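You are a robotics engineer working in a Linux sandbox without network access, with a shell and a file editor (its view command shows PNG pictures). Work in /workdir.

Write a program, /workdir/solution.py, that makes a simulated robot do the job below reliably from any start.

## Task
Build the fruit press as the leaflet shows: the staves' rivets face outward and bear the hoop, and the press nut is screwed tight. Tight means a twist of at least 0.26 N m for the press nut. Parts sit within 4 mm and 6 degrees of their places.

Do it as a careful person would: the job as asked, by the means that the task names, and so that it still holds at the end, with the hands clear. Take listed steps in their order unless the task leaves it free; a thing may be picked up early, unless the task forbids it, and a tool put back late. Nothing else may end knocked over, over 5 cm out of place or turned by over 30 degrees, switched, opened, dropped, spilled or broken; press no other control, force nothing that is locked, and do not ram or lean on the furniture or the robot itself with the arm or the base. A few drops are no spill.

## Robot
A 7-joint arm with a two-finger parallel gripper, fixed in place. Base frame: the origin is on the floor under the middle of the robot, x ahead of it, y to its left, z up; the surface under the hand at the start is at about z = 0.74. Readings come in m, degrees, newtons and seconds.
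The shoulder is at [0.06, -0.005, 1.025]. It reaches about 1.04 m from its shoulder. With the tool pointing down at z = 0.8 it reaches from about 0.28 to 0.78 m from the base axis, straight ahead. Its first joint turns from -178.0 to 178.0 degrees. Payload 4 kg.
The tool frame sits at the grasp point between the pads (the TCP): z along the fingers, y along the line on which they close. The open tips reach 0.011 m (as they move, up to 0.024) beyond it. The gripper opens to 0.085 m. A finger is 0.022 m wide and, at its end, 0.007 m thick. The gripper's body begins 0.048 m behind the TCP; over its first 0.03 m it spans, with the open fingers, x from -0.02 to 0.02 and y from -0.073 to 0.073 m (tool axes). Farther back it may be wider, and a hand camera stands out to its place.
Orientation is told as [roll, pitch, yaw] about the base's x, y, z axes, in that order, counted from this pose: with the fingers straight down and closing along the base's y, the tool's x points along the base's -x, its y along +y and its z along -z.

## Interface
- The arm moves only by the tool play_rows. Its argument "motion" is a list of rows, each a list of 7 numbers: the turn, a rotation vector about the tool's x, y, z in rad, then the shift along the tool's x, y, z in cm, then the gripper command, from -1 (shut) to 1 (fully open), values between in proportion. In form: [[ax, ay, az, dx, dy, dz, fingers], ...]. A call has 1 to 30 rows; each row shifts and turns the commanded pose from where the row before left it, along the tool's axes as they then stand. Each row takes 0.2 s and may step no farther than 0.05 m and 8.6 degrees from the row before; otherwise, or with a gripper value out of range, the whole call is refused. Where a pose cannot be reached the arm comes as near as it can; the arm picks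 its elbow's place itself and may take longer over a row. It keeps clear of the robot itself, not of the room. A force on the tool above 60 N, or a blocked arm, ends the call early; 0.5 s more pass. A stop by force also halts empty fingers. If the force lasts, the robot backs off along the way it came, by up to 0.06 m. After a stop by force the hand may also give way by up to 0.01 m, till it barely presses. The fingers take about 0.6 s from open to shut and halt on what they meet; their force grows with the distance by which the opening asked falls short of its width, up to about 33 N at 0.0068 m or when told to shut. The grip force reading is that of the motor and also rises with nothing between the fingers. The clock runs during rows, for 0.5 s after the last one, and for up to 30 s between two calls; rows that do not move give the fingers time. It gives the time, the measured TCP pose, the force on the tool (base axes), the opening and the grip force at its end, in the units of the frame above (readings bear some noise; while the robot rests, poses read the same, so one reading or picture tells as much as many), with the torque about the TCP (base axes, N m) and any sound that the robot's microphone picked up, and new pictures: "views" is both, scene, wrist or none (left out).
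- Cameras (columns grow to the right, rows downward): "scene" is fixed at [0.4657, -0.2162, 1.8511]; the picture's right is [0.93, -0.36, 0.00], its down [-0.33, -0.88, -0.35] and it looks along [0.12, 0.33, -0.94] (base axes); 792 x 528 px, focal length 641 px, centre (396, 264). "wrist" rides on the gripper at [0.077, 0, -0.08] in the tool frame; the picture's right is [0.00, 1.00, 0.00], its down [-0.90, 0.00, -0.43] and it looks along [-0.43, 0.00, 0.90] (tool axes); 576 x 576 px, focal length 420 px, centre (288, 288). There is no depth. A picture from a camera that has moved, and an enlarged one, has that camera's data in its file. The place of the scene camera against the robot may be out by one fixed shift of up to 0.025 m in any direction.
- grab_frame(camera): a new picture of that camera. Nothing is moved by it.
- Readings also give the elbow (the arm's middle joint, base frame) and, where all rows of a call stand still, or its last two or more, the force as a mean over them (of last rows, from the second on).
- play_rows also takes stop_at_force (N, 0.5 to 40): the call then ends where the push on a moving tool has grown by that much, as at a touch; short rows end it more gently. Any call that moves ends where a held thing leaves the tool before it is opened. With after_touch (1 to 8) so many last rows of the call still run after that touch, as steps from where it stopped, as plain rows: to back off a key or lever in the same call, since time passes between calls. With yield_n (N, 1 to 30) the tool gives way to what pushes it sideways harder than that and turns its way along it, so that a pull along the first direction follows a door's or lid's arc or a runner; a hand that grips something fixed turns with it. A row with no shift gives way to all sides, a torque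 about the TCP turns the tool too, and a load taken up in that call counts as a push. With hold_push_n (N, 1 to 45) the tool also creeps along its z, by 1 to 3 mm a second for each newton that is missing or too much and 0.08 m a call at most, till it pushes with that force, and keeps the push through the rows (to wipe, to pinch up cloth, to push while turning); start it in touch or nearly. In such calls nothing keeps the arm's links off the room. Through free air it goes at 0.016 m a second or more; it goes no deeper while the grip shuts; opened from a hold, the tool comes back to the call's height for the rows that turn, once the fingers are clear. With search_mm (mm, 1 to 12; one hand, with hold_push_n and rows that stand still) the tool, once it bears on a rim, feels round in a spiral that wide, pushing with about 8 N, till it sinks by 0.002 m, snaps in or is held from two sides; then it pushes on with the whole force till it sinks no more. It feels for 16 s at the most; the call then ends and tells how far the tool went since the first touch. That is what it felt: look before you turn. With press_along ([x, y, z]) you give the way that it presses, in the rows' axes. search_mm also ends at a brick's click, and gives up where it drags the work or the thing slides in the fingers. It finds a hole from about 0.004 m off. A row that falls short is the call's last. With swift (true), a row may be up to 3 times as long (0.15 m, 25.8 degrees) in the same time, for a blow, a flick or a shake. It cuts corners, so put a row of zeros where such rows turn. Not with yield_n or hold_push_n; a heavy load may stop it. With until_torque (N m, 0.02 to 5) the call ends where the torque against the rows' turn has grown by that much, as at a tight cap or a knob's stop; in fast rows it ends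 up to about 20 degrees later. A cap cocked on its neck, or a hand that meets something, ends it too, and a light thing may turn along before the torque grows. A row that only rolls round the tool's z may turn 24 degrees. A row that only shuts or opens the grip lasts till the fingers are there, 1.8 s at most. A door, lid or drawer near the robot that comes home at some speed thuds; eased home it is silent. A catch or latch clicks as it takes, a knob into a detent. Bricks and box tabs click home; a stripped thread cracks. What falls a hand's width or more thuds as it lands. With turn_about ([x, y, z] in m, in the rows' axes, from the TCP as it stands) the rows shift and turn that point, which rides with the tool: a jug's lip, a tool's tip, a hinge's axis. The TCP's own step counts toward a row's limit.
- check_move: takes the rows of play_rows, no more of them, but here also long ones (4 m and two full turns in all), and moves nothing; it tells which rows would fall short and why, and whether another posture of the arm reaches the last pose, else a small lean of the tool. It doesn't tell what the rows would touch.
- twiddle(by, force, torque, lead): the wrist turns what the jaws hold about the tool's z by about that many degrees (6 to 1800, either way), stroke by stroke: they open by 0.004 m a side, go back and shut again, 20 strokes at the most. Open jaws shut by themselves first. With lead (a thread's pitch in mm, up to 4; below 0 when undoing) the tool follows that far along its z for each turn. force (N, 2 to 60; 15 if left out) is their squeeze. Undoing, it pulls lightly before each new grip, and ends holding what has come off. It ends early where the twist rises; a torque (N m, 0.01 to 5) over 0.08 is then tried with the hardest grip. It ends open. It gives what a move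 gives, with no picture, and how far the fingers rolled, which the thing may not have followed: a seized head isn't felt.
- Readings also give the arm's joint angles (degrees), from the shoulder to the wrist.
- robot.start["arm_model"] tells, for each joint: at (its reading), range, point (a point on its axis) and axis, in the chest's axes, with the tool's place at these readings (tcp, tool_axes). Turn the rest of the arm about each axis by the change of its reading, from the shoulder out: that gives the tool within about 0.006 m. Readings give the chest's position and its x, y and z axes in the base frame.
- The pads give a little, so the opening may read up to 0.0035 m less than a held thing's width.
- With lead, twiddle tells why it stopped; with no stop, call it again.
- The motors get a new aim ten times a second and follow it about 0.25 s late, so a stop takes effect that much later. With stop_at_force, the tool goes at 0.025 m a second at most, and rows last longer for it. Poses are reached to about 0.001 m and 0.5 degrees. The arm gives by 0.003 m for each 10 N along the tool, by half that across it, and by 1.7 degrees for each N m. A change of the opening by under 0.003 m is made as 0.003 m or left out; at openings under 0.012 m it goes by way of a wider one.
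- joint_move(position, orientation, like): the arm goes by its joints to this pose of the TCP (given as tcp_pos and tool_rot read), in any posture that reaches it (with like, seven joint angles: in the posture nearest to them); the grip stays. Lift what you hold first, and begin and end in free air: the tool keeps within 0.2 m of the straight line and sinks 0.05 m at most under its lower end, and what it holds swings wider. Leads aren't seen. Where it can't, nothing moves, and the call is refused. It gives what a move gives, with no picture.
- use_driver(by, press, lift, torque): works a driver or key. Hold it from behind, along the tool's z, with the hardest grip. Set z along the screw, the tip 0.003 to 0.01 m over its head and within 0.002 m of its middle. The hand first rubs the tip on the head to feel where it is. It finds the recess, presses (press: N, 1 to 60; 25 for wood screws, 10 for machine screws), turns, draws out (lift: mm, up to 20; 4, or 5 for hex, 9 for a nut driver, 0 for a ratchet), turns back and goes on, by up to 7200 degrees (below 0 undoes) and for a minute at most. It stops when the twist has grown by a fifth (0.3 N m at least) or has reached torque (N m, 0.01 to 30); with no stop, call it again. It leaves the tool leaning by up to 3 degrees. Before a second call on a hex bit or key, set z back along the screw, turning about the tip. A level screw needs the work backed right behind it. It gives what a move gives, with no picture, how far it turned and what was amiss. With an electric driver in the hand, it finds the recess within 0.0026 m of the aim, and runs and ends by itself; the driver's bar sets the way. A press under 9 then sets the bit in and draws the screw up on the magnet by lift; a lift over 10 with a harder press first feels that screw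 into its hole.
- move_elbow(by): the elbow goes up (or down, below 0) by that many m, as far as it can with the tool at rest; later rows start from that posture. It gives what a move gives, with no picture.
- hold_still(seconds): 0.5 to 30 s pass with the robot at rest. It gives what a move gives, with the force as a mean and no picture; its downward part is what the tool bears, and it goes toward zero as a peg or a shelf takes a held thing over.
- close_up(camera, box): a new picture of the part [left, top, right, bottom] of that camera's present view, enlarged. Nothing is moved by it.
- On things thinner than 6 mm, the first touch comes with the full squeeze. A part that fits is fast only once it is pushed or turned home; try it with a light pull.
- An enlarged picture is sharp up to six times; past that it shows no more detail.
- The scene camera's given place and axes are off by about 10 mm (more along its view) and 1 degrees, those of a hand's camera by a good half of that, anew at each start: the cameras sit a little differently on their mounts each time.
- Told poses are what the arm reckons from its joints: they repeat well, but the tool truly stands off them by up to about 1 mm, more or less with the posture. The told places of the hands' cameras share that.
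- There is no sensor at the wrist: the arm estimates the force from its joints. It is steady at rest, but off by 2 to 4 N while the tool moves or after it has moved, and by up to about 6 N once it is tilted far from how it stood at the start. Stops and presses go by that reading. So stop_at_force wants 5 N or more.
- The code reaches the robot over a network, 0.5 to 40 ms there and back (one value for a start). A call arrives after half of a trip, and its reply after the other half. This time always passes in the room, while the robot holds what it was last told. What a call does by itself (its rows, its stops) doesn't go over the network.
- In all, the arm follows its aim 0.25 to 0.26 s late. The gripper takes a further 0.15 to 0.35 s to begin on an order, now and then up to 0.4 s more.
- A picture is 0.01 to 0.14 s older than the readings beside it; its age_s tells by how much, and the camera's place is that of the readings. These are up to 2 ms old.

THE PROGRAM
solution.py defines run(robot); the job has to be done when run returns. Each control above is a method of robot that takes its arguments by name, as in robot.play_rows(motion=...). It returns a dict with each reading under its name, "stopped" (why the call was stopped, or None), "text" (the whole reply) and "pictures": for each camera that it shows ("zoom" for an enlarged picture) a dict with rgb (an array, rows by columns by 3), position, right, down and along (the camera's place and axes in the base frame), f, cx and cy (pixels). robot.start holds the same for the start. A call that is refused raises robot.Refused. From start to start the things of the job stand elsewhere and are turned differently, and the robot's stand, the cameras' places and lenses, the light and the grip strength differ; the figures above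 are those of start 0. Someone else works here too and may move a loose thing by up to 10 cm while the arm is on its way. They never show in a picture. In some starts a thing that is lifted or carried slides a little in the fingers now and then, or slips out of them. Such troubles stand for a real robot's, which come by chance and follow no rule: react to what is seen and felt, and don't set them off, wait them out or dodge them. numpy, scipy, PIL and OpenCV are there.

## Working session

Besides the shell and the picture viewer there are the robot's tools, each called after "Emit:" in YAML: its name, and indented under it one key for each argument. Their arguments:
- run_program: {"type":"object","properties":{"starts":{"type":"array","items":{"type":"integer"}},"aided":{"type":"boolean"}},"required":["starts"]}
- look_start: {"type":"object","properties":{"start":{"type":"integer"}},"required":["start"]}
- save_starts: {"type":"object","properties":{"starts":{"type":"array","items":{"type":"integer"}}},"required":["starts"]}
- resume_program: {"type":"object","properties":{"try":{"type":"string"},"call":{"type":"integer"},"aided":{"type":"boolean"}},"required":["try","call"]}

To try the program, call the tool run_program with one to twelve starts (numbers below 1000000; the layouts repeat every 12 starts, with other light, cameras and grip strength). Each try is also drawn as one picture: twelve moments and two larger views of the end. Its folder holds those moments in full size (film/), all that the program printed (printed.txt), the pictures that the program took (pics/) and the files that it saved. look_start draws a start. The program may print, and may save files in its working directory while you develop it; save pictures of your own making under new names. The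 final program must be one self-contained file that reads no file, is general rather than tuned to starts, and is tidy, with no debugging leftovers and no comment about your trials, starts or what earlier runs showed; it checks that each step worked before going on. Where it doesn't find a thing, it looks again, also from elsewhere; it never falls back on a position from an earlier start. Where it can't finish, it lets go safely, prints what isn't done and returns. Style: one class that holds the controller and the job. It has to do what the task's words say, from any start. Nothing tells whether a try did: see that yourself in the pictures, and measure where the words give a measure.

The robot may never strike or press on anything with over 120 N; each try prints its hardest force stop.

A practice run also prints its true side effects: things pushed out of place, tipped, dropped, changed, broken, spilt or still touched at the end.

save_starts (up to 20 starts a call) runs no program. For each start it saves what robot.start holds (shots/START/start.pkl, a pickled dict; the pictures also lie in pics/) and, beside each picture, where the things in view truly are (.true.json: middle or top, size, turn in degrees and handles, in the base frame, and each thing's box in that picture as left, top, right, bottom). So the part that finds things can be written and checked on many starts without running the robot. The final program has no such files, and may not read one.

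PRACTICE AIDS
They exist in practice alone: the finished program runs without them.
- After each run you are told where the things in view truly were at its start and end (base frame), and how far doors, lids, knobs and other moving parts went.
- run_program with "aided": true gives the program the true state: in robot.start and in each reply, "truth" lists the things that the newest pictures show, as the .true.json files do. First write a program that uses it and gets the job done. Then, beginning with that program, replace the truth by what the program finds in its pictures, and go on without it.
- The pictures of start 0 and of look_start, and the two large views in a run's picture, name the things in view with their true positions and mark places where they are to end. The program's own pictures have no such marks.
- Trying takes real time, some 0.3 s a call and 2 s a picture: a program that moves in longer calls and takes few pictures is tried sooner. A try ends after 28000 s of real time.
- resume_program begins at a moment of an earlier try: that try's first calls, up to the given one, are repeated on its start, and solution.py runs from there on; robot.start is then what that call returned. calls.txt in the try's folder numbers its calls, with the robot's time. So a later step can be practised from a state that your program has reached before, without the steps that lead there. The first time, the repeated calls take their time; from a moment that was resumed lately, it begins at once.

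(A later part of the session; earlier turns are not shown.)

View /workdir/tmp/a.png

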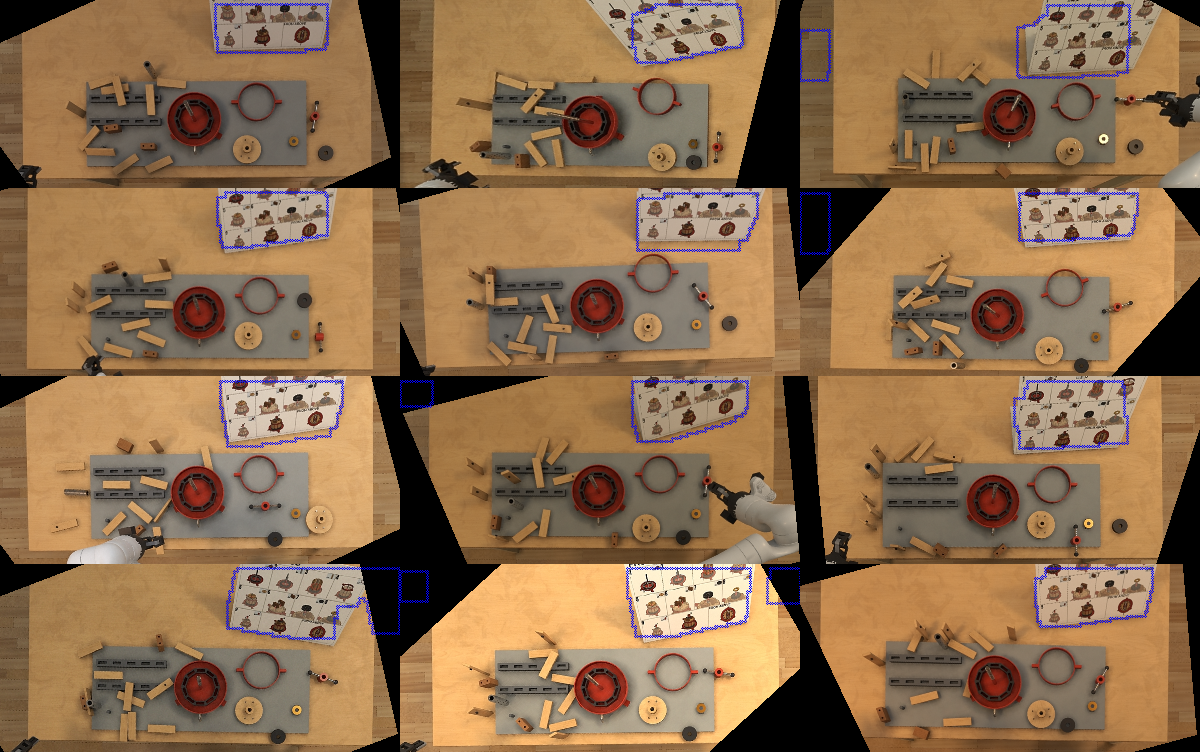

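```bash
cd /workdir; wc -l src/*.py; cat src/10_math.py src/20_shapes.py src/25_things.py
```

```text
   82 src/10_math.py
  102 src/20_shapes.py
  142 src/25_things.py
  201 src/30_vision.py
  123 src/32_search.py
   22 src/34_find.py
  343 src/36_parts.py
   92 src/40_arm.py
  244 src/50_class.py
 1351 total
import functools
import itertools
from types import SimpleNamespace as Record

import cv2
import numpy as np
from scipy.spatial import cKDTree
from scipy.spatial.transform import Rotation

MM = 0.001
X, Y, Z = np.eye(3)
rad = np.radians


# ---------------------------------------------------------------- poses (4 x 4 matrices)

def unit(v):
    v = np.asarray(v, float)
    return v / np.maximum(np.linalg.norm(v, axis=-1, keepdims=True), 1e-12)


def pose(at=(0, 0, 0), axes=None):
    T = np.eye(4)
    T[:3, 3] = at
    if axes is not None:
        T[:3, :3] = axes
    return T


def shift(x=0.0, y=0.0, z=0.0):
    return pose((x, y, z))


def turn(axis, angle=1.0):
    return pose(axes=cv2.Rodrigues(np.asarray(axis, float) * angle)[0])


def frame(at, z, x):
    """The pose with this z axis whose x axis is as near to x as can be."""
    z = unit(z)
    y = unit(np.cross(z, x))
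    return pose(at, np.column_stack([np.cross(y, z), y, z]))


def inv(T):
    return pose(-T[:3, :3].T @ T[:3, 3], T[:3, :3].T)


def apply(T, points):
    return np.asarray(points) @ T[:3, :3].T + T[:3, 3]


def rotvec(R):
    return Rotation.from_matrix(R[:3, :3]).as_rotvec()


def nudged(T, twist):
    """T turned about its own origin by twist[:3] and shifted by twist[3:], both in the outer frame."""
    return pose(T[:3, 3] + twist[3:], turn(twist[:3])[:3, :3] @ T[:3, :3])


def apart(A, B):
    """Distance and angle between two poses."""
    return np.linalg.norm(A[:3, 3] - B[:3, 3]), np.linalg.norm(rotvec(A[:3, :3].T @ B[:3, :3]))


def heading(v):
    return np.arctan2(v[1], v[0])


def bearing(angle):
    return np.array([np.cos(angle), np.sin(angle), 0.0])


def lean(v):
    """Angle between a unit vector and the upward vertical."""
    return np.arccos(np.clip(v[2], -1, 1))


def dot(a, b):
    return np.einsum('...i,...i->...', a, b)


# ---------------------------------------------------------------- shapes (given in mm, kept in m)
# A shape has: wire, samples along its edges (point, tangent, the normals of both faces, rounding radius);
# rods and balls, whose outlines depend on the viewpoint; boxes and drums, the solids that hide things;
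# and cloud, points on its skin that the hand has to keep away from.

def shape(wire=(), rods=(), balls=(), boxes=(), drums=(), cloud=()):
    return Record(wire=np.reshape(wire, (-1, 13)), rods=np.reshape(rods, (-1, 7)), balls=np.reshape(balls, (-1, 4)),
                  boxes=np.reshape(boxes, (-1, 15)), drums=np.reshape(drums, (-1, 8)), cloud=np.reshape(cloud, (-1, 3)))


# For each table of a shape: the columns at which points start, and those at which directions start.
LAYOUT = {'wire': ([0], [3, 6, 9]), 'rods': ([0, 3], []), 'balls': ([0], []), 'boxes': ([0], [3, 6, 9]),
          'drums': ([0], [3]), 'cloud': ([0], [])}


def join(*shapes):
    return shape(**{key: np.concatenate([getattr(s, key) for s in shapes]) for key in LAYOUT}) if shapes else shape()


def only(s, *keys):
    return shape(**{key: getattr(s, key) for key in keys})


def placed(s, T):
    out = shape(**{key: getattr(s, key).copy() for key in LAYOUT})
    for key, (points, directions) in LAYOUT.items():
        table = getattr(out, key)
        for i in points + directions:
            table[:, i:i + 3] = table[:, i:i + 3] @ T[:3, :3].T + (T[:3, 3] if i in points else 0)
    return out


def spread(low, high, step):
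    return np.linspace(low, high, int(np.ceil((high - low) / step)) + 1)


def edge(a, b, n1, n2, rounding=0.0, step=5.0):
    a, b, n1, n2 = np.array(a, float), np.array(b, float), unit(n1), unit(n2)
    count = max(2, int(round(np.linalg.norm(b - a) / step)))
    points = a + np.outer((np.arange(count) + 0.8) / (count + 0.6), b - a) - rounding * (n1 + n2) / (1 + n1 @ n2)
    return shape(wire=np.c_[points * MM, np.tile(np.r_[unit(b - a), n1, n2, rounding * MM], (count, 1))])


def rim(radius, z, up=1, out=1, step=5.0, at=(0, 0)):
    """A circular edge between a level face (looking up or down) and a wall (looking out or in)."""
    count = max(12, int(round(2 * np.pi * radius / step / 4)) * 4)
    angles = (np.arange(count) + 0.5) * 2 * np.pi / count
    radial = np.c_[np.cos(angles), np.sin(angles), np.zeros(count)]
    return shape(wire=np.c_[(radial * radius + (*at, z)) * MM, np.cross(Z, radial), np.tile(Z * up, (count, 1)),
                            radial * out, np.zeros(count)])


def border(corners, z, out=1, rounding=0.0, step=5.0):
    """The edges of a level polygon (counter-clockwise) whose walls look out or in."""
    points = [np.r_[c, z] for c in corners]
    return join(*[edge(a, b, Z, out * np.cross(b - a, Z), rounding, step) for a, b in zip(points, points[1:] + points[:1])])


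def rectangle(x, y, width, depth):
    return [(x + i * width / 2, y + j * depth / 2) for i, j in ((-1, -1), (1, -1), (1, 1), (-1, 1))]


def cuboid(xs, ys, zs, rounding=0.0, step=5.0):
    low, high = np.array([xs, ys, zs], float).T
    middle, half, axes, edges = (low + high) / 2, (high - low) / 2, np.eye(3), []
    for k, i, j in itertools.product(range(3), (-1, 1), (-1, 1)):
        n1, n2 = i * axes[(k + 1) % 3], j * axes[(k + 2) % 3]
        centre = middle + (n1 + n2) * half
        edges.append(edge(centre - axes[k] * half, centre + axes[k] * half, n1, n2, rounding, step))
    grid = np.stack(np.meshgrid(*[spread(a, b, 5.0) for a, b in zip(low, high)]), -1).reshape(-1, 3)
    skin = grid[(np.abs(grid - middle) > half - 1e-6).any(1)]
    return join(*edges, shape(boxes=np.r_[middle * MM, axes.ravel(), (half - rounding / 2) * MM], cloud=skin * MM))


def block_of(xs, ys, zs):
    low, high = np.array([xs, ys, zs], float).T * MM
    return shape(boxes=np.r_[(low + high) / 2, np.eye(3).ravel(), (high - low) / 2])


def cylinder(radius, z0, z1, step=5.0, at=(0, 0)):
    skin = [(at[0] + r * np.cos(a), at[1] + r * np.sin(a), z)
            for r, z in [(radius, z) for z in spread(z0, z1, 5.0)] + [(r, z) for r in spread(0, radius, 6.0)[:-1] for z in (z0, z1)]
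            for a in spread(0, 2 * np.pi, min(0.8, 5.0 / max(r, 1)))[1:]]
    body = shape(rods=np.array([*at, z0, *at, z1, radius]) * MM, cloud=np.array(skin) * MM,
                 drums=[at[0] * MM, at[1] * MM, (z0 + z1) / 2 * MM, *Z, (z1 - z0) / 2 * MM, radius * MM])
    return join(body, rim(radius, z1, 1, 1, step, at), rim(radius, z0, -1, 1, step, at))


def bore(radius, z0, z1, step=3.0, at=(0, 0)):
    return join(rim(radius, z1, 1, -1, step, at), rim(radius, z0, -1, -1, step, at))


def ring_of(s, count):
    return join(*[placed(s, turn(Z, 2 * np.pi * k / count)) for k in range(count)])


def wall(inner, outer, z0, z1, count):
    """The solids and skin of a thin round wall."""
    half = np.tan(np.pi / count) * inner
    return ring_of(only(cuboid((-half, half), (inner + 0.3, outer - 0.6), (z0, z1)), 'boxes', 'cloud'), count)


# ---------------------------------------------------------------- the press, its parts and the hand
# The press's frame: origin in the middle of the socket ring's top, x along the board toward the washer's stand,
# y away from the spout. Every part's frame has its origin in the middle and z up as the part is fitted.

TABLE, BOARD, RACK_TOP, PAN_FLOOR, SPINDLE_TOP = -69 * MM, -58 * MM, -42 * MM, -20 * MM, 154 * MM
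BOARD_HALF = np.array([430, 165]) * MM
TABLE_FRONT, SOCKET_RADIUS = -209 * MM, 61.5 * MM
RACK_SLOTS = [(-273 + 56 * k, y) for y in (5, 95) for k in range(-2, 3)]
RIVET = np.array([0, 7.5, 25]) * MM
NUT_BAR = 5 * MM


def decagon(apothem):
    return [bearing(np.pi / 5 * k)[:2] * apothem / np.cos(np.pi / 10) for k in range(10)]


RING = join(border(decagon(70.4), 0), border(decagon(52.6), 0, -1), ring_of(border(rectangle(0, 61.5, 30.8, 9.8), 0, -1), 10),
            rim(100, -6, step=8), rim(97, -6, out=-1, step=8), only(cylinder(7, -20, 154), 'rods', 'drums', 'cloud'))
RACKS = join(*[cuboid((-410, -136), (y - 14, y + 14), (-58, -42), 1, 8) for y in (5, 95)],
             *[border(rectangle(x, y, 32.5, 11), -42, -1) for x, y in RACK_SLOTS])
BOARD_EDGE = border(rectangle(0, 0, 860, 330), -58, step=12)
PRESS = join(RING, RACKS, BOARD_EDGE, cylinder(6.5, -58, -40, at=(-360, -95)), cuboid((368, 388), (-95, -55), (-58, -50), 1),
             shape(cloud=join(border(rectangle(0, 0, 860, 330), -58, step=4), edge((-700, -209, -69), (700, -209, -69), Z, -Y)).wire[:, :3]),
             ring_of(only(cuboid((-17, 17), (52.6, 70.4), (-20, 0)), 'cloud'), 10), wall(97, 100, -23, -6, 32),
             only(cylinder(94, -30, -20), 'drums', 'cloud'), only(cuboid((-5, 5), (-131, -98), (-32, -13)), 'boxes', 'cloud'),
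             ring_of(only(join(cuboid((-12, 12), (92, 114), (-58, -50), 1), cuboid((-12, 12), (70, 92), (-58, -30), 1)), 'boxes', 'cloud'), 3),
             block_of((-430, 430), (-165, 165), (-69, -58)), block_of((-800, 800), (-209, 500), (-100, -69)))

SLAT = cuboid((-15, 15), (-4.5, 4.5), (-55, 55), 1.7, 4)
BRICK = cuboid((-27, 27), (-11, 11), (-18, 18), 1.7, 4)
RIVET_HEAD = placed(cylinder(3.5, 4.5, 10.5, 2), shift(z=RIVET[2]) @ turn(X, -np.pi / 2))
NUT_ARM = join(only(placed(cylinder(5, 16, 46), shift(z=NUT_BAR) @ turn(Y, np.pi / 2)), 'rods', 'drums', 'cloud'),
               only(cylinder(8, -3, 13, at=(54, 0)), 'cloud'), shape(balls=np.array([54, 0, 5, 8.8]) * MM))
# What shows how a round part is turned.
MARKS = {'hoop': ring_of(cuboid((71, 98), (-6, 6), (-9, 9), 1.7, 4), 2), 'press nut': ring_of(NUT_ARM, 2),
         'plate': join(*[cylinder(3, -4, 3, 2, (x, y)) for x in (-15, 15) for y in (-32, 32)])}
SHAPES = {
    'drain tube': join(cylinder(13, -42.5, 42.5, 3), bore(7.7, -42.5, 42.5)),
    'stave': join(SLAT, RIVET_HEAD),
    'hoop': join(only(cylinder(72, -9, 9, 7), 'wire', 'rods'), bore(68.8, -9, 9, 7), wall(68.8, 72, -9, 9, 24), MARKS['hoop']),
    'plate': join(cylinder(54, -16, -4), cylinder(16, -4, 16, 3), bore(7.5, -16, 16), MARKS['plate']),
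    'block': join(BRICK, *[bore(3.6, -18, 18, 2, (x, 0)) for x in (-15, 15)]),
    'thrust disc': join(cylinder(29, -6, 6, 4), bore(7.4, -6, 6)),
    'washer': join(cylinder(18, -1.5, 1.5, 3), bore(7.6, -1.5, 1.5)),
    'press nut': join(cylinder(16, -15, 15, 3), bore(7.5, -15, 15), MARKS['press nut']),
}
COUNTS = {'drain tube': 1, 'stave': 10, 'hoop': 1, 'plate': 1, 'block': 2, 'thrust disc': 1, 'washer': 1, 'press nut': 1}
FINISHES = {'drain tube': 'dotted', 'stave': 'pale wood', 'hoop': 'red', 'plate': 'pale wood', 'block': 'brown wood',
            'thrust disc': 'iron', 'washer': 'brass', 'press nut': 'red'}


def circle(radius, z):
    return [radius * bearing(a) + z * Z for a in rad([0, 90, 180, 270, 45, 135, 225, 315])]


# Points that lie well inside a part's outline from wherever it is seen.
CORES = {kind: np.array(points) * MM for kind, points in {
    'drain tube': [(0, 0, z) for z in (-28, -14, 0, 14, 28)], 'stave': [(x, 0, z) for x in (-9, 9) for z in (-47, -16, 8, 47)],
    'hoop': circle(70.4, 3), 'plate': circle(44, -6), 'block': [(x, 0, z) for x in (-22, 0, 22) for z in (-9, 9)],
    'thrust disc': circle(19, 3), 'washer': circle(13, 1), 'press nut': circle(10, -3)}.items()}

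FULL_OPENING = 85.2 * MM


def fingertip(opening):
    """How far the fingertips reach beyond the TCP."""
    return np.sqrt((56.7 * MM) ** 2 - (opening / 2 - 5.5 * MM) ** 2) - 32 * MM


@functools.cache
def hand_shape(opening_mm):
    """The gripper with its cameras and the wrist, in the tool's frame."""
    pad, tip = opening_mm / 2, fingertip(opening_mm * MM) / MM
    crank = rad(38 - 0.48 * opening_mm)

    def link(a, b, half_width):
        a, b = np.array([0, *a]), np.array([0, *b])
        half = np.linalg.norm(b - a) / 2 + 4
        return placed(block_of((-half_width, half_width), (-6, 6), (-half, half)), frame((a + b) / 2 * MM, b - a, X))

    finger = join(block_of((-11, 11), (pad, pad + 7), (tip - 38, tip)), block_of((-7.5, 7.5), (pad + 7, pad + 13.5), (tip - 38, tip - 6)),
                  link((pad + 8, tip - 44), (pad + 27, tip - 49), 14), link((pad + 6, tip - 54), (13, -80), 19.5),
                  link((pad + 27, tip - 50), (30.6 + 32 * np.cos(crank), -85 + 32 * np.sin(crank)), 14))
    return join(ring_of(finger, 2), block_of((-20, 20), (-26, 26), (-70, -48)), block_of((-20, 20), (-44, 44), (-100, -64)),
                block_of((-14, 14), (-66, 66), (-96, -72)), block_of((-57, -32), (-15, 15), (-122, -80)),
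                block_of((62, 98), (-15, 15), (-120, -82)), block_of((30, 75), (-8, 8), (-135, -100)),
                block_of((25, 76), (-46, 46), (-172, -134)),
                shape(drums=[np.r_[0, 0, -0.148, Z, 0.050, 0.039], np.r_[0, 0, -0.275, Z, 0.077, 0.050]]))


def hand_at(opening):
    return hand_shape(int(round(min(opening, FULL_OPENING) / MM)))


def hand_in_view(opening):
    """The fingers and the palm, which the wrist camera sees."""
    return shape(boxes=hand_at(opening).boxes[:13])


def distances(points, solids):
    """From each point to the nearest of the solids; below zero inside one."""
    best = np.full(len(points), 9.0)
    if len(solids.boxes):
        axes = solids.boxes[:, 3:12].reshape(-1, 3, 3)
        over = np.abs(axes @ points.T - axes @ solids.boxes[:, :3, None]) - solids.boxes[:, 12:, None]
        best = (np.sqrt((np.maximum(over, 0) ** 2).sum(1)) + np.minimum(over.max(1), 0)).min(0)
    for drum in solids.drums:
        d = points - drum[:3]
        along = d @ drum[3:6]
        a, b = np.abs(along) - drum[6], np.sqrt(np.maximum(dot(d, d) - along ** 2, 0)) - drum[7]
        best = np.minimum(best, np.hypot(np.maximum(a, 0), np.maximum(b, 0)) + np.minimum(np.maximum(a, b), 0))
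    return best


def corners(solids):
    """Points that span the solids."""
    signs = np.array(list(itertools.product((-1, 1), repeat=3)))
    points = [box[:3] + (signs * box[12:]) @ box[3:12].reshape(3, 3) for box in solids.boxes]
    for drum in solids.drums:
        ring = [np.r_[bearing(a)[:2] * drum[7], z * drum[6]] for a in np.arange(12) * np.pi / 6 for z in (-1, 1)]
        points.append(apply(frame(drum[:3], drum[3:6], (0.8, 0.5, 0.3)), ring))
    return np.concatenate(points)


def ground(press, points):
    """Height of the board or the table under each point."""
    local = apply(inv(press), points)
    return press[2, 3] + np.where((np.abs(local[..., :2]) < BOARD_HALF).all(-1), BOARD, TABLE)


def clearance(solids, T, cloud, press, horizon=0.05):
    """How near the solids, set at the pose T, come to the cloud or the ground, up to the horizon."""
    if not hasattr(solids, 'span'):
        solids.span = corners(solids)
    span = apply(T, solids.span)
    gap = min(horizon, (span[:, 2] - ground(press, span)).min())
    near = cloud[((cloud > span.min(0) - horizon) & (cloud < span.max(0) + horizon)).all(1)]
    near = apply(inv(T), near)
    near = near[((near > solids.span.min(0) - horizon) & (near < solids.span.max(0) + horizon)).all(1)]
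    return min(gap, distances(near, solids).min()) if len(near) else gap
```

```bash
cd /workdir; cat src/30_vision.py src/40_arm.py
```

```text
# ---------------------------------------------------------------- pictures

def make_view(picture, eye, hand=None, grey=0.0):
    """A picture with its camera's pose; hand holds the solids that ride along in front of the camera."""
    light = np.log(picture['rgb'].astype(np.float32) + 20.0)
    return Record(rgb=picture['rgb'], light=cv2.GaussianBlur(light, (0, 0), 0.7), f=picture['f'], eye=eye,
                  centre=np.array([picture['cx'], picture['cy']]) - 0.5, size=np.array(picture['rgb'].shape[1::-1]),
                  hand=hand or shape(), grey=grey, maps={})


def camera_pose(picture):
    return frame(picture['position'], picture['along'], picture['right'])


def project(view, points):
    local = (np.asarray(points) - view.eye[:3, 3]) @ view.eye[:3, :3]
    depth = np.maximum(local[..., 2], 1e-3)
    return local[..., :2] / depth[..., None] * view.f + view.centre, depth


def rays(view, pixels):
    flat = (np.asarray(pixels, float) - view.centre) / view.f
    return unit(np.concatenate([flat, np.ones(flat.shape[:-1] + (1,))], -1)) @ view.eye[:3, :3].T


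def on_level(view, pixels, z):
    d = rays(view, pixels)
    return view.eye[:3, 3] + d * ((z - view.eye[2, 3]) / np.minimum(d[..., 2], -1e-3))[..., None]


def within(view, pixels, margin=2):
    return ((pixels >= margin) & (pixels <= view.size - 1 - margin)).all(-1)


def zoom_box(view, point, radius):
    """The square of a picture that holds a ball of this radius round the point."""
    pixel, depth = project(view, point)
    half = int(np.clip(radius * view.f / depth, 50, view.size.min() // 2))
    u, v = np.clip(np.round(pixel), half, view.size - half)
    return [int(u - half), int(v - half), int(u + half), int(v + half)]


def sample(image, pixels):
    flat = np.asarray(pixels, np.float32).reshape(-1, 2)
    grid = np.pad(flat, ((0, -len(flat) % 256 or 256), (0, 0))).reshape(-1, 256, 2)
    values = cv2.remap(image, grid, None, cv2.INTER_LINEAR, borderMode=cv2.BORDER_REPLICATE)
    return values.reshape((-1,) + image.shape[2:])[:len(flat)].reshape(np.shape(pixels)[:-1] + image.shape[2:])


def hidden(points, eye, solids, skin=0.5 * MM):
    """Which points have one of the solids, less its outer skin, between them and the eye."""
    out = np.zeros(len(points), bool)
    if not len(points):
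        return out
    d = points - eye
    axis = unit(d.mean(0))
    cone, depth = np.arccos(np.clip(unit(d) @ axis, -1, 1)).max(), np.linalg.norm(d, axis=1).max()

    def in_line(centres, radii):
        far = np.linalg.norm(centres - eye, axis=1)
        off = np.arccos(np.clip((centres - eye) @ axis / far, -1, 1))
        return (far - radii < depth) & ((far < radii) | (off < cone + np.arcsin(np.minimum(radii / far, 1))))

    boxes = solids.boxes[in_line(solids.boxes[:, :3], np.linalg.norm(solids.boxes[:, 12:], axis=1))]
    if len(boxes):
        axes, half = boxes[:, 3:12].reshape(-1, 3, 3), boxes[:, 12:, None] - skin
        start = axes @ (eye - boxes[:, :3])[:, :, None]
        along = axes @ d.T + 1e-12
        a, b = (-half - start) / along, (half - start) / along
        out |= (np.maximum(np.minimum(a, b).max(1), 0) < np.minimum(np.maximum(a, b).min(1), 1)).any(0)
    for drum in solids.drums[in_line(solids.drums[:, :3], np.linalg.norm(solids.drums[:, 6:], axis=1))]:
        start, z, half, radius = eye - drum[:3], drum[3:6], drum[6] - skin, drum[7] - skin
        sz, dz = start @ z, d @ z + 1e-12
        a, b, c = dot(d, d) - dz * dz + 1e-12, d @ start - sz * dz, start @ start - sz * sz - radius * radius
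        root = np.sqrt(np.maximum(b * b - a * c, 0))
        t0, t1 = (-half - sz) / dz, (half - sz) / dz
        out |= np.maximum(np.maximum((-b - root) / a, np.minimum(t0, t1)), 0) < np.minimum(np.minimum((-b + root) / a, np.maximum(t0, t1)), 1)
    return out


def outline(s, eye):
    """The edge points of a shape that face the eye, their tangents, and the way to an edge's brighter side if known."""
    p, t, n1, n2, rounding = s.wire[:, :3], s.wire[:, 3:6], s.wire[:, 6:9], s.wire[:, 9:12], s.wire[:, 12:]
    look = unit(eye - p)
    f1, f2 = dot(look, n1), dot(look, n2)
    crease = np.minimum(f1, f2) > 0.08
    side = unit(np.cross(t, look))
    side *= np.sign(dot(side, n1 + n2))[:, None]
    bulge = np.where(crease[:, None], unit(n1 + n2), side)
    higher = (n1[:, 2] - n2[:, 2]) * crease
    brighter = (n1 - n2) * (np.sign(higher) * (np.abs(higher) > 0.5))[:, None]
    keep = np.maximum(f1, f2) > 0.12
    points, tangents = [(p + rounding * bulge)[keep]], [t[keep]]
    for rod in s.rods:
        length = np.linalg.norm(rod[3:6] - rod[:3])
        axis, count = (rod[3:6] - rod[:3]) / length, max(2, int(length / (5 * MM)))
        off = eye - rod[:3] - axis * ((eye - rod[:3]) @ axis)
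        if np.linalg.norm(off) > max(1.2 * rod[6], 0.2 * np.linalg.norm(eye - rod[:3])):
            near = rod[6] / np.linalg.norm(off)
            for sign in (-1, 1):
                out = unit(off) * near + sign * np.cross(axis, unit(off)) * np.sqrt(1 - near * near)
                points.append(rod[:3] + rod[6] * out + np.outer((np.arange(count) + 0.5) / count * length, axis))
                tangents.append(np.tile(axis, (count, 1)))
    for ball in s.balls:
        axes = frame(ball[:3], eye - ball[:3], (0.3, 0.5, 0.01))[:3, :3]
        radial = np.array([axes @ bearing(a) for a in np.arange(12) * np.pi / 6])
        points.append(ball[:3] + ball[3] * radial)
        tangents.append(np.cross(axes[:, 2], radial))
    points, tangents = np.concatenate(points), np.concatenate(tangents)
    return points, tangents, np.pad(brighter[keep], ((0, len(points) - keep.sum()), (0, 0)))


def trace(s, view, blockers=None):
    """Where the visible edges of a placed shape lie in a view."""
    eye = view.eye[:3, 3]
    points, tangents, brighter = outline(s, eye)
    pixels, depth = project(view, points)
    keep = within(view, pixels, 4) & (depth > 0.03)
    keep[keep] = ~hidden(points[keep], eye, s)
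    keep[keep] = ~hidden(points[keep], eye, view.hand, -2 * MM)
    if blockers is not None:
        keep[keep] = ~hidden(points[keep], eye, blockers)
    points, pixels, depth = points[keep], pixels[keep], depth[keep]
    along = unit(project(view, points + tangents[keep] * 1e-4)[0] - pixels)
    across = np.c_[-along[:, 1], along[:, 0]]
    sign = np.sign(np.round(dot(project(view, points + brighter[keep] * 1e-3)[0] - pixels, across), 6))
    return Record(points=points, pixels=pixels, along=along, across=across, sign=sign, scale=view.f / depth)


def edge_profiles(view, t, offsets):
    """Edge strength (0 to 1) across each traced point, at offsets given in pixels."""
    span = np.clip(0.8 * MM * t.scale, 1.0, 3.0)[:, None]
    steps = np.r_[offsets[0] - 1, offsets, offsets[-1] + 1]
    centre = t.pixels[:, None] + t.across[:, None] * steps[None, :, None]
    strips = sample(view.light, np.stack([centre + (t.along * span * k)[:, None] for k in (-2, -1, 0, 1, 2)]))
    slopes = strips[:, :, 2:] - strips[:, :, :-2]
    slope = slopes.mean(0)
    grey = slope.mean(-1)
    size = np.sqrt(grey ** 2 + 4 * slope.var(-1)) - 0.5 * slopes.mean(-1).std(0)
    size = np.maximum(size, 0) * np.where(grey * t.sign[:, None] < 0, 0.4, 1.0)
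    return size / (size + 0.06)


def nearest_edges(view, t, reach):
    """For each traced point: how far across it (m) the likeliest edge lies, and how clear that edge is."""
    width = max(2.5, reach * np.median(t.scale))
    offsets = np.arange(-int(width) - 2, int(width) + 3, dtype=float)
    strength = edge_profiles(view, t, offsets)
    middle = strength[:, 1:-1]
    peaks = middle * (middle >= strength[:, :-2]) * (middle > strength[:, 2:])
    best = np.argmax(peaks * np.exp(-0.5 * (offsets[1:-1] / width) ** 2), 1)
    rows = np.arange(len(best))
    left, top, right = (strength[rows, best + k] / (1 - strength[rows, best + k]) for k in range(3))
    fine = np.clip(0.5 * (right - left) / np.maximum(2 * top - left - right, 1e-6), -0.5, 0.5)
    return (offsets[best + 1] + fine) / t.scale, peaks[rows, best]


def edge_pulls(s, view, reach, blockers=None):
    """Traced points, the world directions in which their edges were found, the distances and the edges' clearness."""
    t = trace(s, view, blockers)
    if len(t.points) < 3:
        return np.zeros((0, 3)), np.zeros((0, 3)), np.zeros(0), np.zeros(0)
    distance, clear = nearest_edges(view, t, reach)
    flat = (t.pixels - view.centre) / view.f
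    return t.points, np.c_[t.across, -dot(t.across, flat)] @ view.eye[:3, :3].T, distance, clear


def robust_solve(J, misses, weights, stiffness, target, scale):
    """Least squares with a pull of each unknown toward its target; misses beyond the scale count less and less."""
    x = np.zeros(J.shape[1])
    for width in (2 * scale, scale, scale, scale):
        w = weights / (1 + ((misses - J @ x) / width) ** 2) ** 2 / scale ** 2
        x = np.linalg.solve((J.T * w) @ J + np.diag(stiffness), J.T @ (w * misses) + stiffness * target)
    return x


def fit(s, T, views, reaches=(3, 2, 1.2, 0.8), blockers=None, give=(0.3, 0.3, 0.3, 0.02, 0.02, 0.02), slack=0.3 * MM):
    """Moves a shape from the pose T till its edges lie on those of the views.

    reaches: how far (mm) each round looks for edges; give: how freely it turns about and shifts along x, y, z;
    slack: how far each camera's place may be out. Returns the pose and the share of the edges that were found."""
    start, found = T, 0.0
    s = only(s, 'wire', 'rods', 'balls', 'boxes', 'drums')
    for reach in reaches:
        here = placed(s, T)
        pulls = [p for p in (edge_pulls(here, view, reach * MM, blockers) for view in views) if len(p[0])]
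        if not pulls:
            return T, 0.0
        points, ways, misses, clear = (np.concatenate(column) for column in zip(*pulls))
        owner = np.repeat(np.arange(len(pulls)), [len(p[0]) for p in pulls])
        shifts = np.zeros((len(points), len(pulls), 3))
        shifts[np.arange(len(points)), owner] = ways
        J = np.c_[np.cross(points - T[:3, 3], ways), ways, shifts.reshape(len(points), -1)]
        back = np.r_[rotvec(start[:3, :3] @ T[:3, :3].T), start[:3, 3] - T[:3, 3], np.zeros(3 * len(pulls))]
        stiffness = np.r_[give, [slack] * 3 * len(pulls)] ** -2.0
        x = robust_solve(J, misses, clear ** 2, stiffness, back, 0.5 * reach * MM)
        T = nudged(T, x[:6])
        found = np.mean(np.minimum(clear / 0.5, 1) * np.exp(-0.5 * ((misses - J @ x) / (0.6 * MM)) ** 2))
    return T, found


# ---------------------------------------------------------------- the arm

DOWN = np.diag([-1.0, 1.0, -1.0])


def tool_pose(reading):
    return pose(reading['tcp_pos'], Rotation.from_euler('xyz', reading['tool_rot'], degrees=True).as_matrix() @ DOWN)


def arm_of(start):
    """The arm as shoulder, elbow and wrist, each a single point."""
    model = start['arm_model']
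    points = np.array(model['point'] + [model['tcp']])
    lengths = [np.linalg.norm(points[j] - points[i]) for i, j in ((1, 3), (3, 5), (5, 7))]
    return Record(shoulder=np.r_[points[0, :2], points[1, 2]] + start['chest position'], lengths=lengths, limits=rad(model['range']))


def forward(arm, q):
    """Tool pose, elbow and wrist at the joint angles q."""
    T, joints = pose(arm.shoulder), []
    for (twist, bend), length in zip(((q[0], q[1]), (-q[2], q[3]), (-q[4], q[5])), arm.lengths):
        T = T @ turn(Z, twist) @ turn(Y, bend) @ shift(z=length)
        joints.append(T[:3, 3])
    return T @ turn(Z, np.pi - q[6]), joints[0], joints[1]


def postures(arm, T, swivels):
    """Joint angles for a tool pose, one row for each swivel of the elbow away from straight up; None if too far."""
    upper, fore, hand = arm.lengths
    span = T[:3, 3] - hand * T[:3, 2] - arm.shoulder
    reach = np.linalg.norm(span)
    if not upper - fore < reach < upper + fore:
        return None
    axes = frame(arm.shoulder, span, Z)[:3, :3]
    out = (upper ** 2 - fore ** 2 + reach ** 2) / (2 * reach)
    side = np.sqrt(upper ** 2 - out ** 2)
    e1 = np.c_[side * np.cos(swivels), side * np.sin(swivels), np.full(len(swivels), out)] @ axes.T / upper
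    e2 = (span - upper * e1) / fore
    hinge = unit(np.cross(e1, e2))

    def twist_bend_twist(M, free):
        first, bend = np.arctan2(M[:, 1, 2], M[:, 0, 2]), np.arccos(np.clip(M[:, 2, 2], -1, 1))
        last = np.arctan2(M[:, 2, 1], -M[:, 2, 0])
        flip = np.abs((first, last)[free]) > rad((125, 90)[free])
        wrapped = [(a + np.pi * flip + np.pi) % (2 * np.pi) - np.pi for a in (first, last)]
        return wrapped[0], np.where(flip, -bend, bend), wrapped[1]

    q1, q2, q3 = twist_bend_twist(np.stack([np.cross(hinge, e1), hinge, e1], 2), 1)
    q5, q6, q7 = twist_bend_twist(np.stack([np.cross(hinge, e2), hinge, e2], 1) @ T[:3, :3] * (-1, -1, 1), 0)
    return np.c_[q1, q2, -q3, np.arccos(np.clip(dot(e1, e2), -1, 1)), -q5, q6, -q7]


def posture(arm, T):
    """The most comfortable joint angles for a tool pose and their strain (0 is easy); (None, inf) if out of reach."""
    swivels = rad([0, -12, 12, -24, 24])
    q = postures(arm, T, swivels)
    if q is None:
        return None, np.inf
    room = np.minimum(q - arm.limits[:, 0], arm.limits[:, 1] - q) - rad([5, 5, 5, 5, 5, 5, 6])
    room[:, 3] = np.minimum(room[:, 3], q[:, 3] - rad(22))
    strain = np.maximum(1 - room / rad(22), 0).sum(1) + 2 * np.abs(swivels) + np.maximum(np.abs(q[:, 4]) - rad(60), 0)
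    strain[(room < 0).any(1)] = np.inf
    best = np.argmin(strain)
    return (q[best], strain[best]) if np.isfinite(strain[best]) else (None, np.inf)


def between(A, B, step=0.045, angle=rad(8)):
    """Evenly spaced poses after A up to B."""
    twist = twist_between(A, B)
    count = int(max(1, np.ceil(np.linalg.norm(twist[3:]) / step), np.ceil(np.linalg.norm(twist[:3]) / angle)))
    return [nudged(A, twist * k / count) for k in range(1, count + 1)]


def rows_for(start, poses, fingers):
    steps = [inv(a) @ b for a, b in zip([start] + poses, poses)]
    return [[*map(float, rotvec(s)), *map(float, 100 * s[:3, 3]), float(fingers)] for s in steps]


def twist_between(A, B):
    return np.r_[rotvec(B[:3, :3] @ A[:3, :3].T), B[:3, 3] - A[:3, 3]]


def stride(A, B, step):
    """The move from A to B as a share of what one row may do, if no point of the hand is to go much beyond step."""
    distance, angle = apart(A, B)
    return max(distance / step, angle / min(rad(8), step / 0.12))


def effort(q1, q2):
    return (np.abs(q1 - q2) * (1.6, 1.6, 0.3, 1, 0.7, 1, 1)).max()
```

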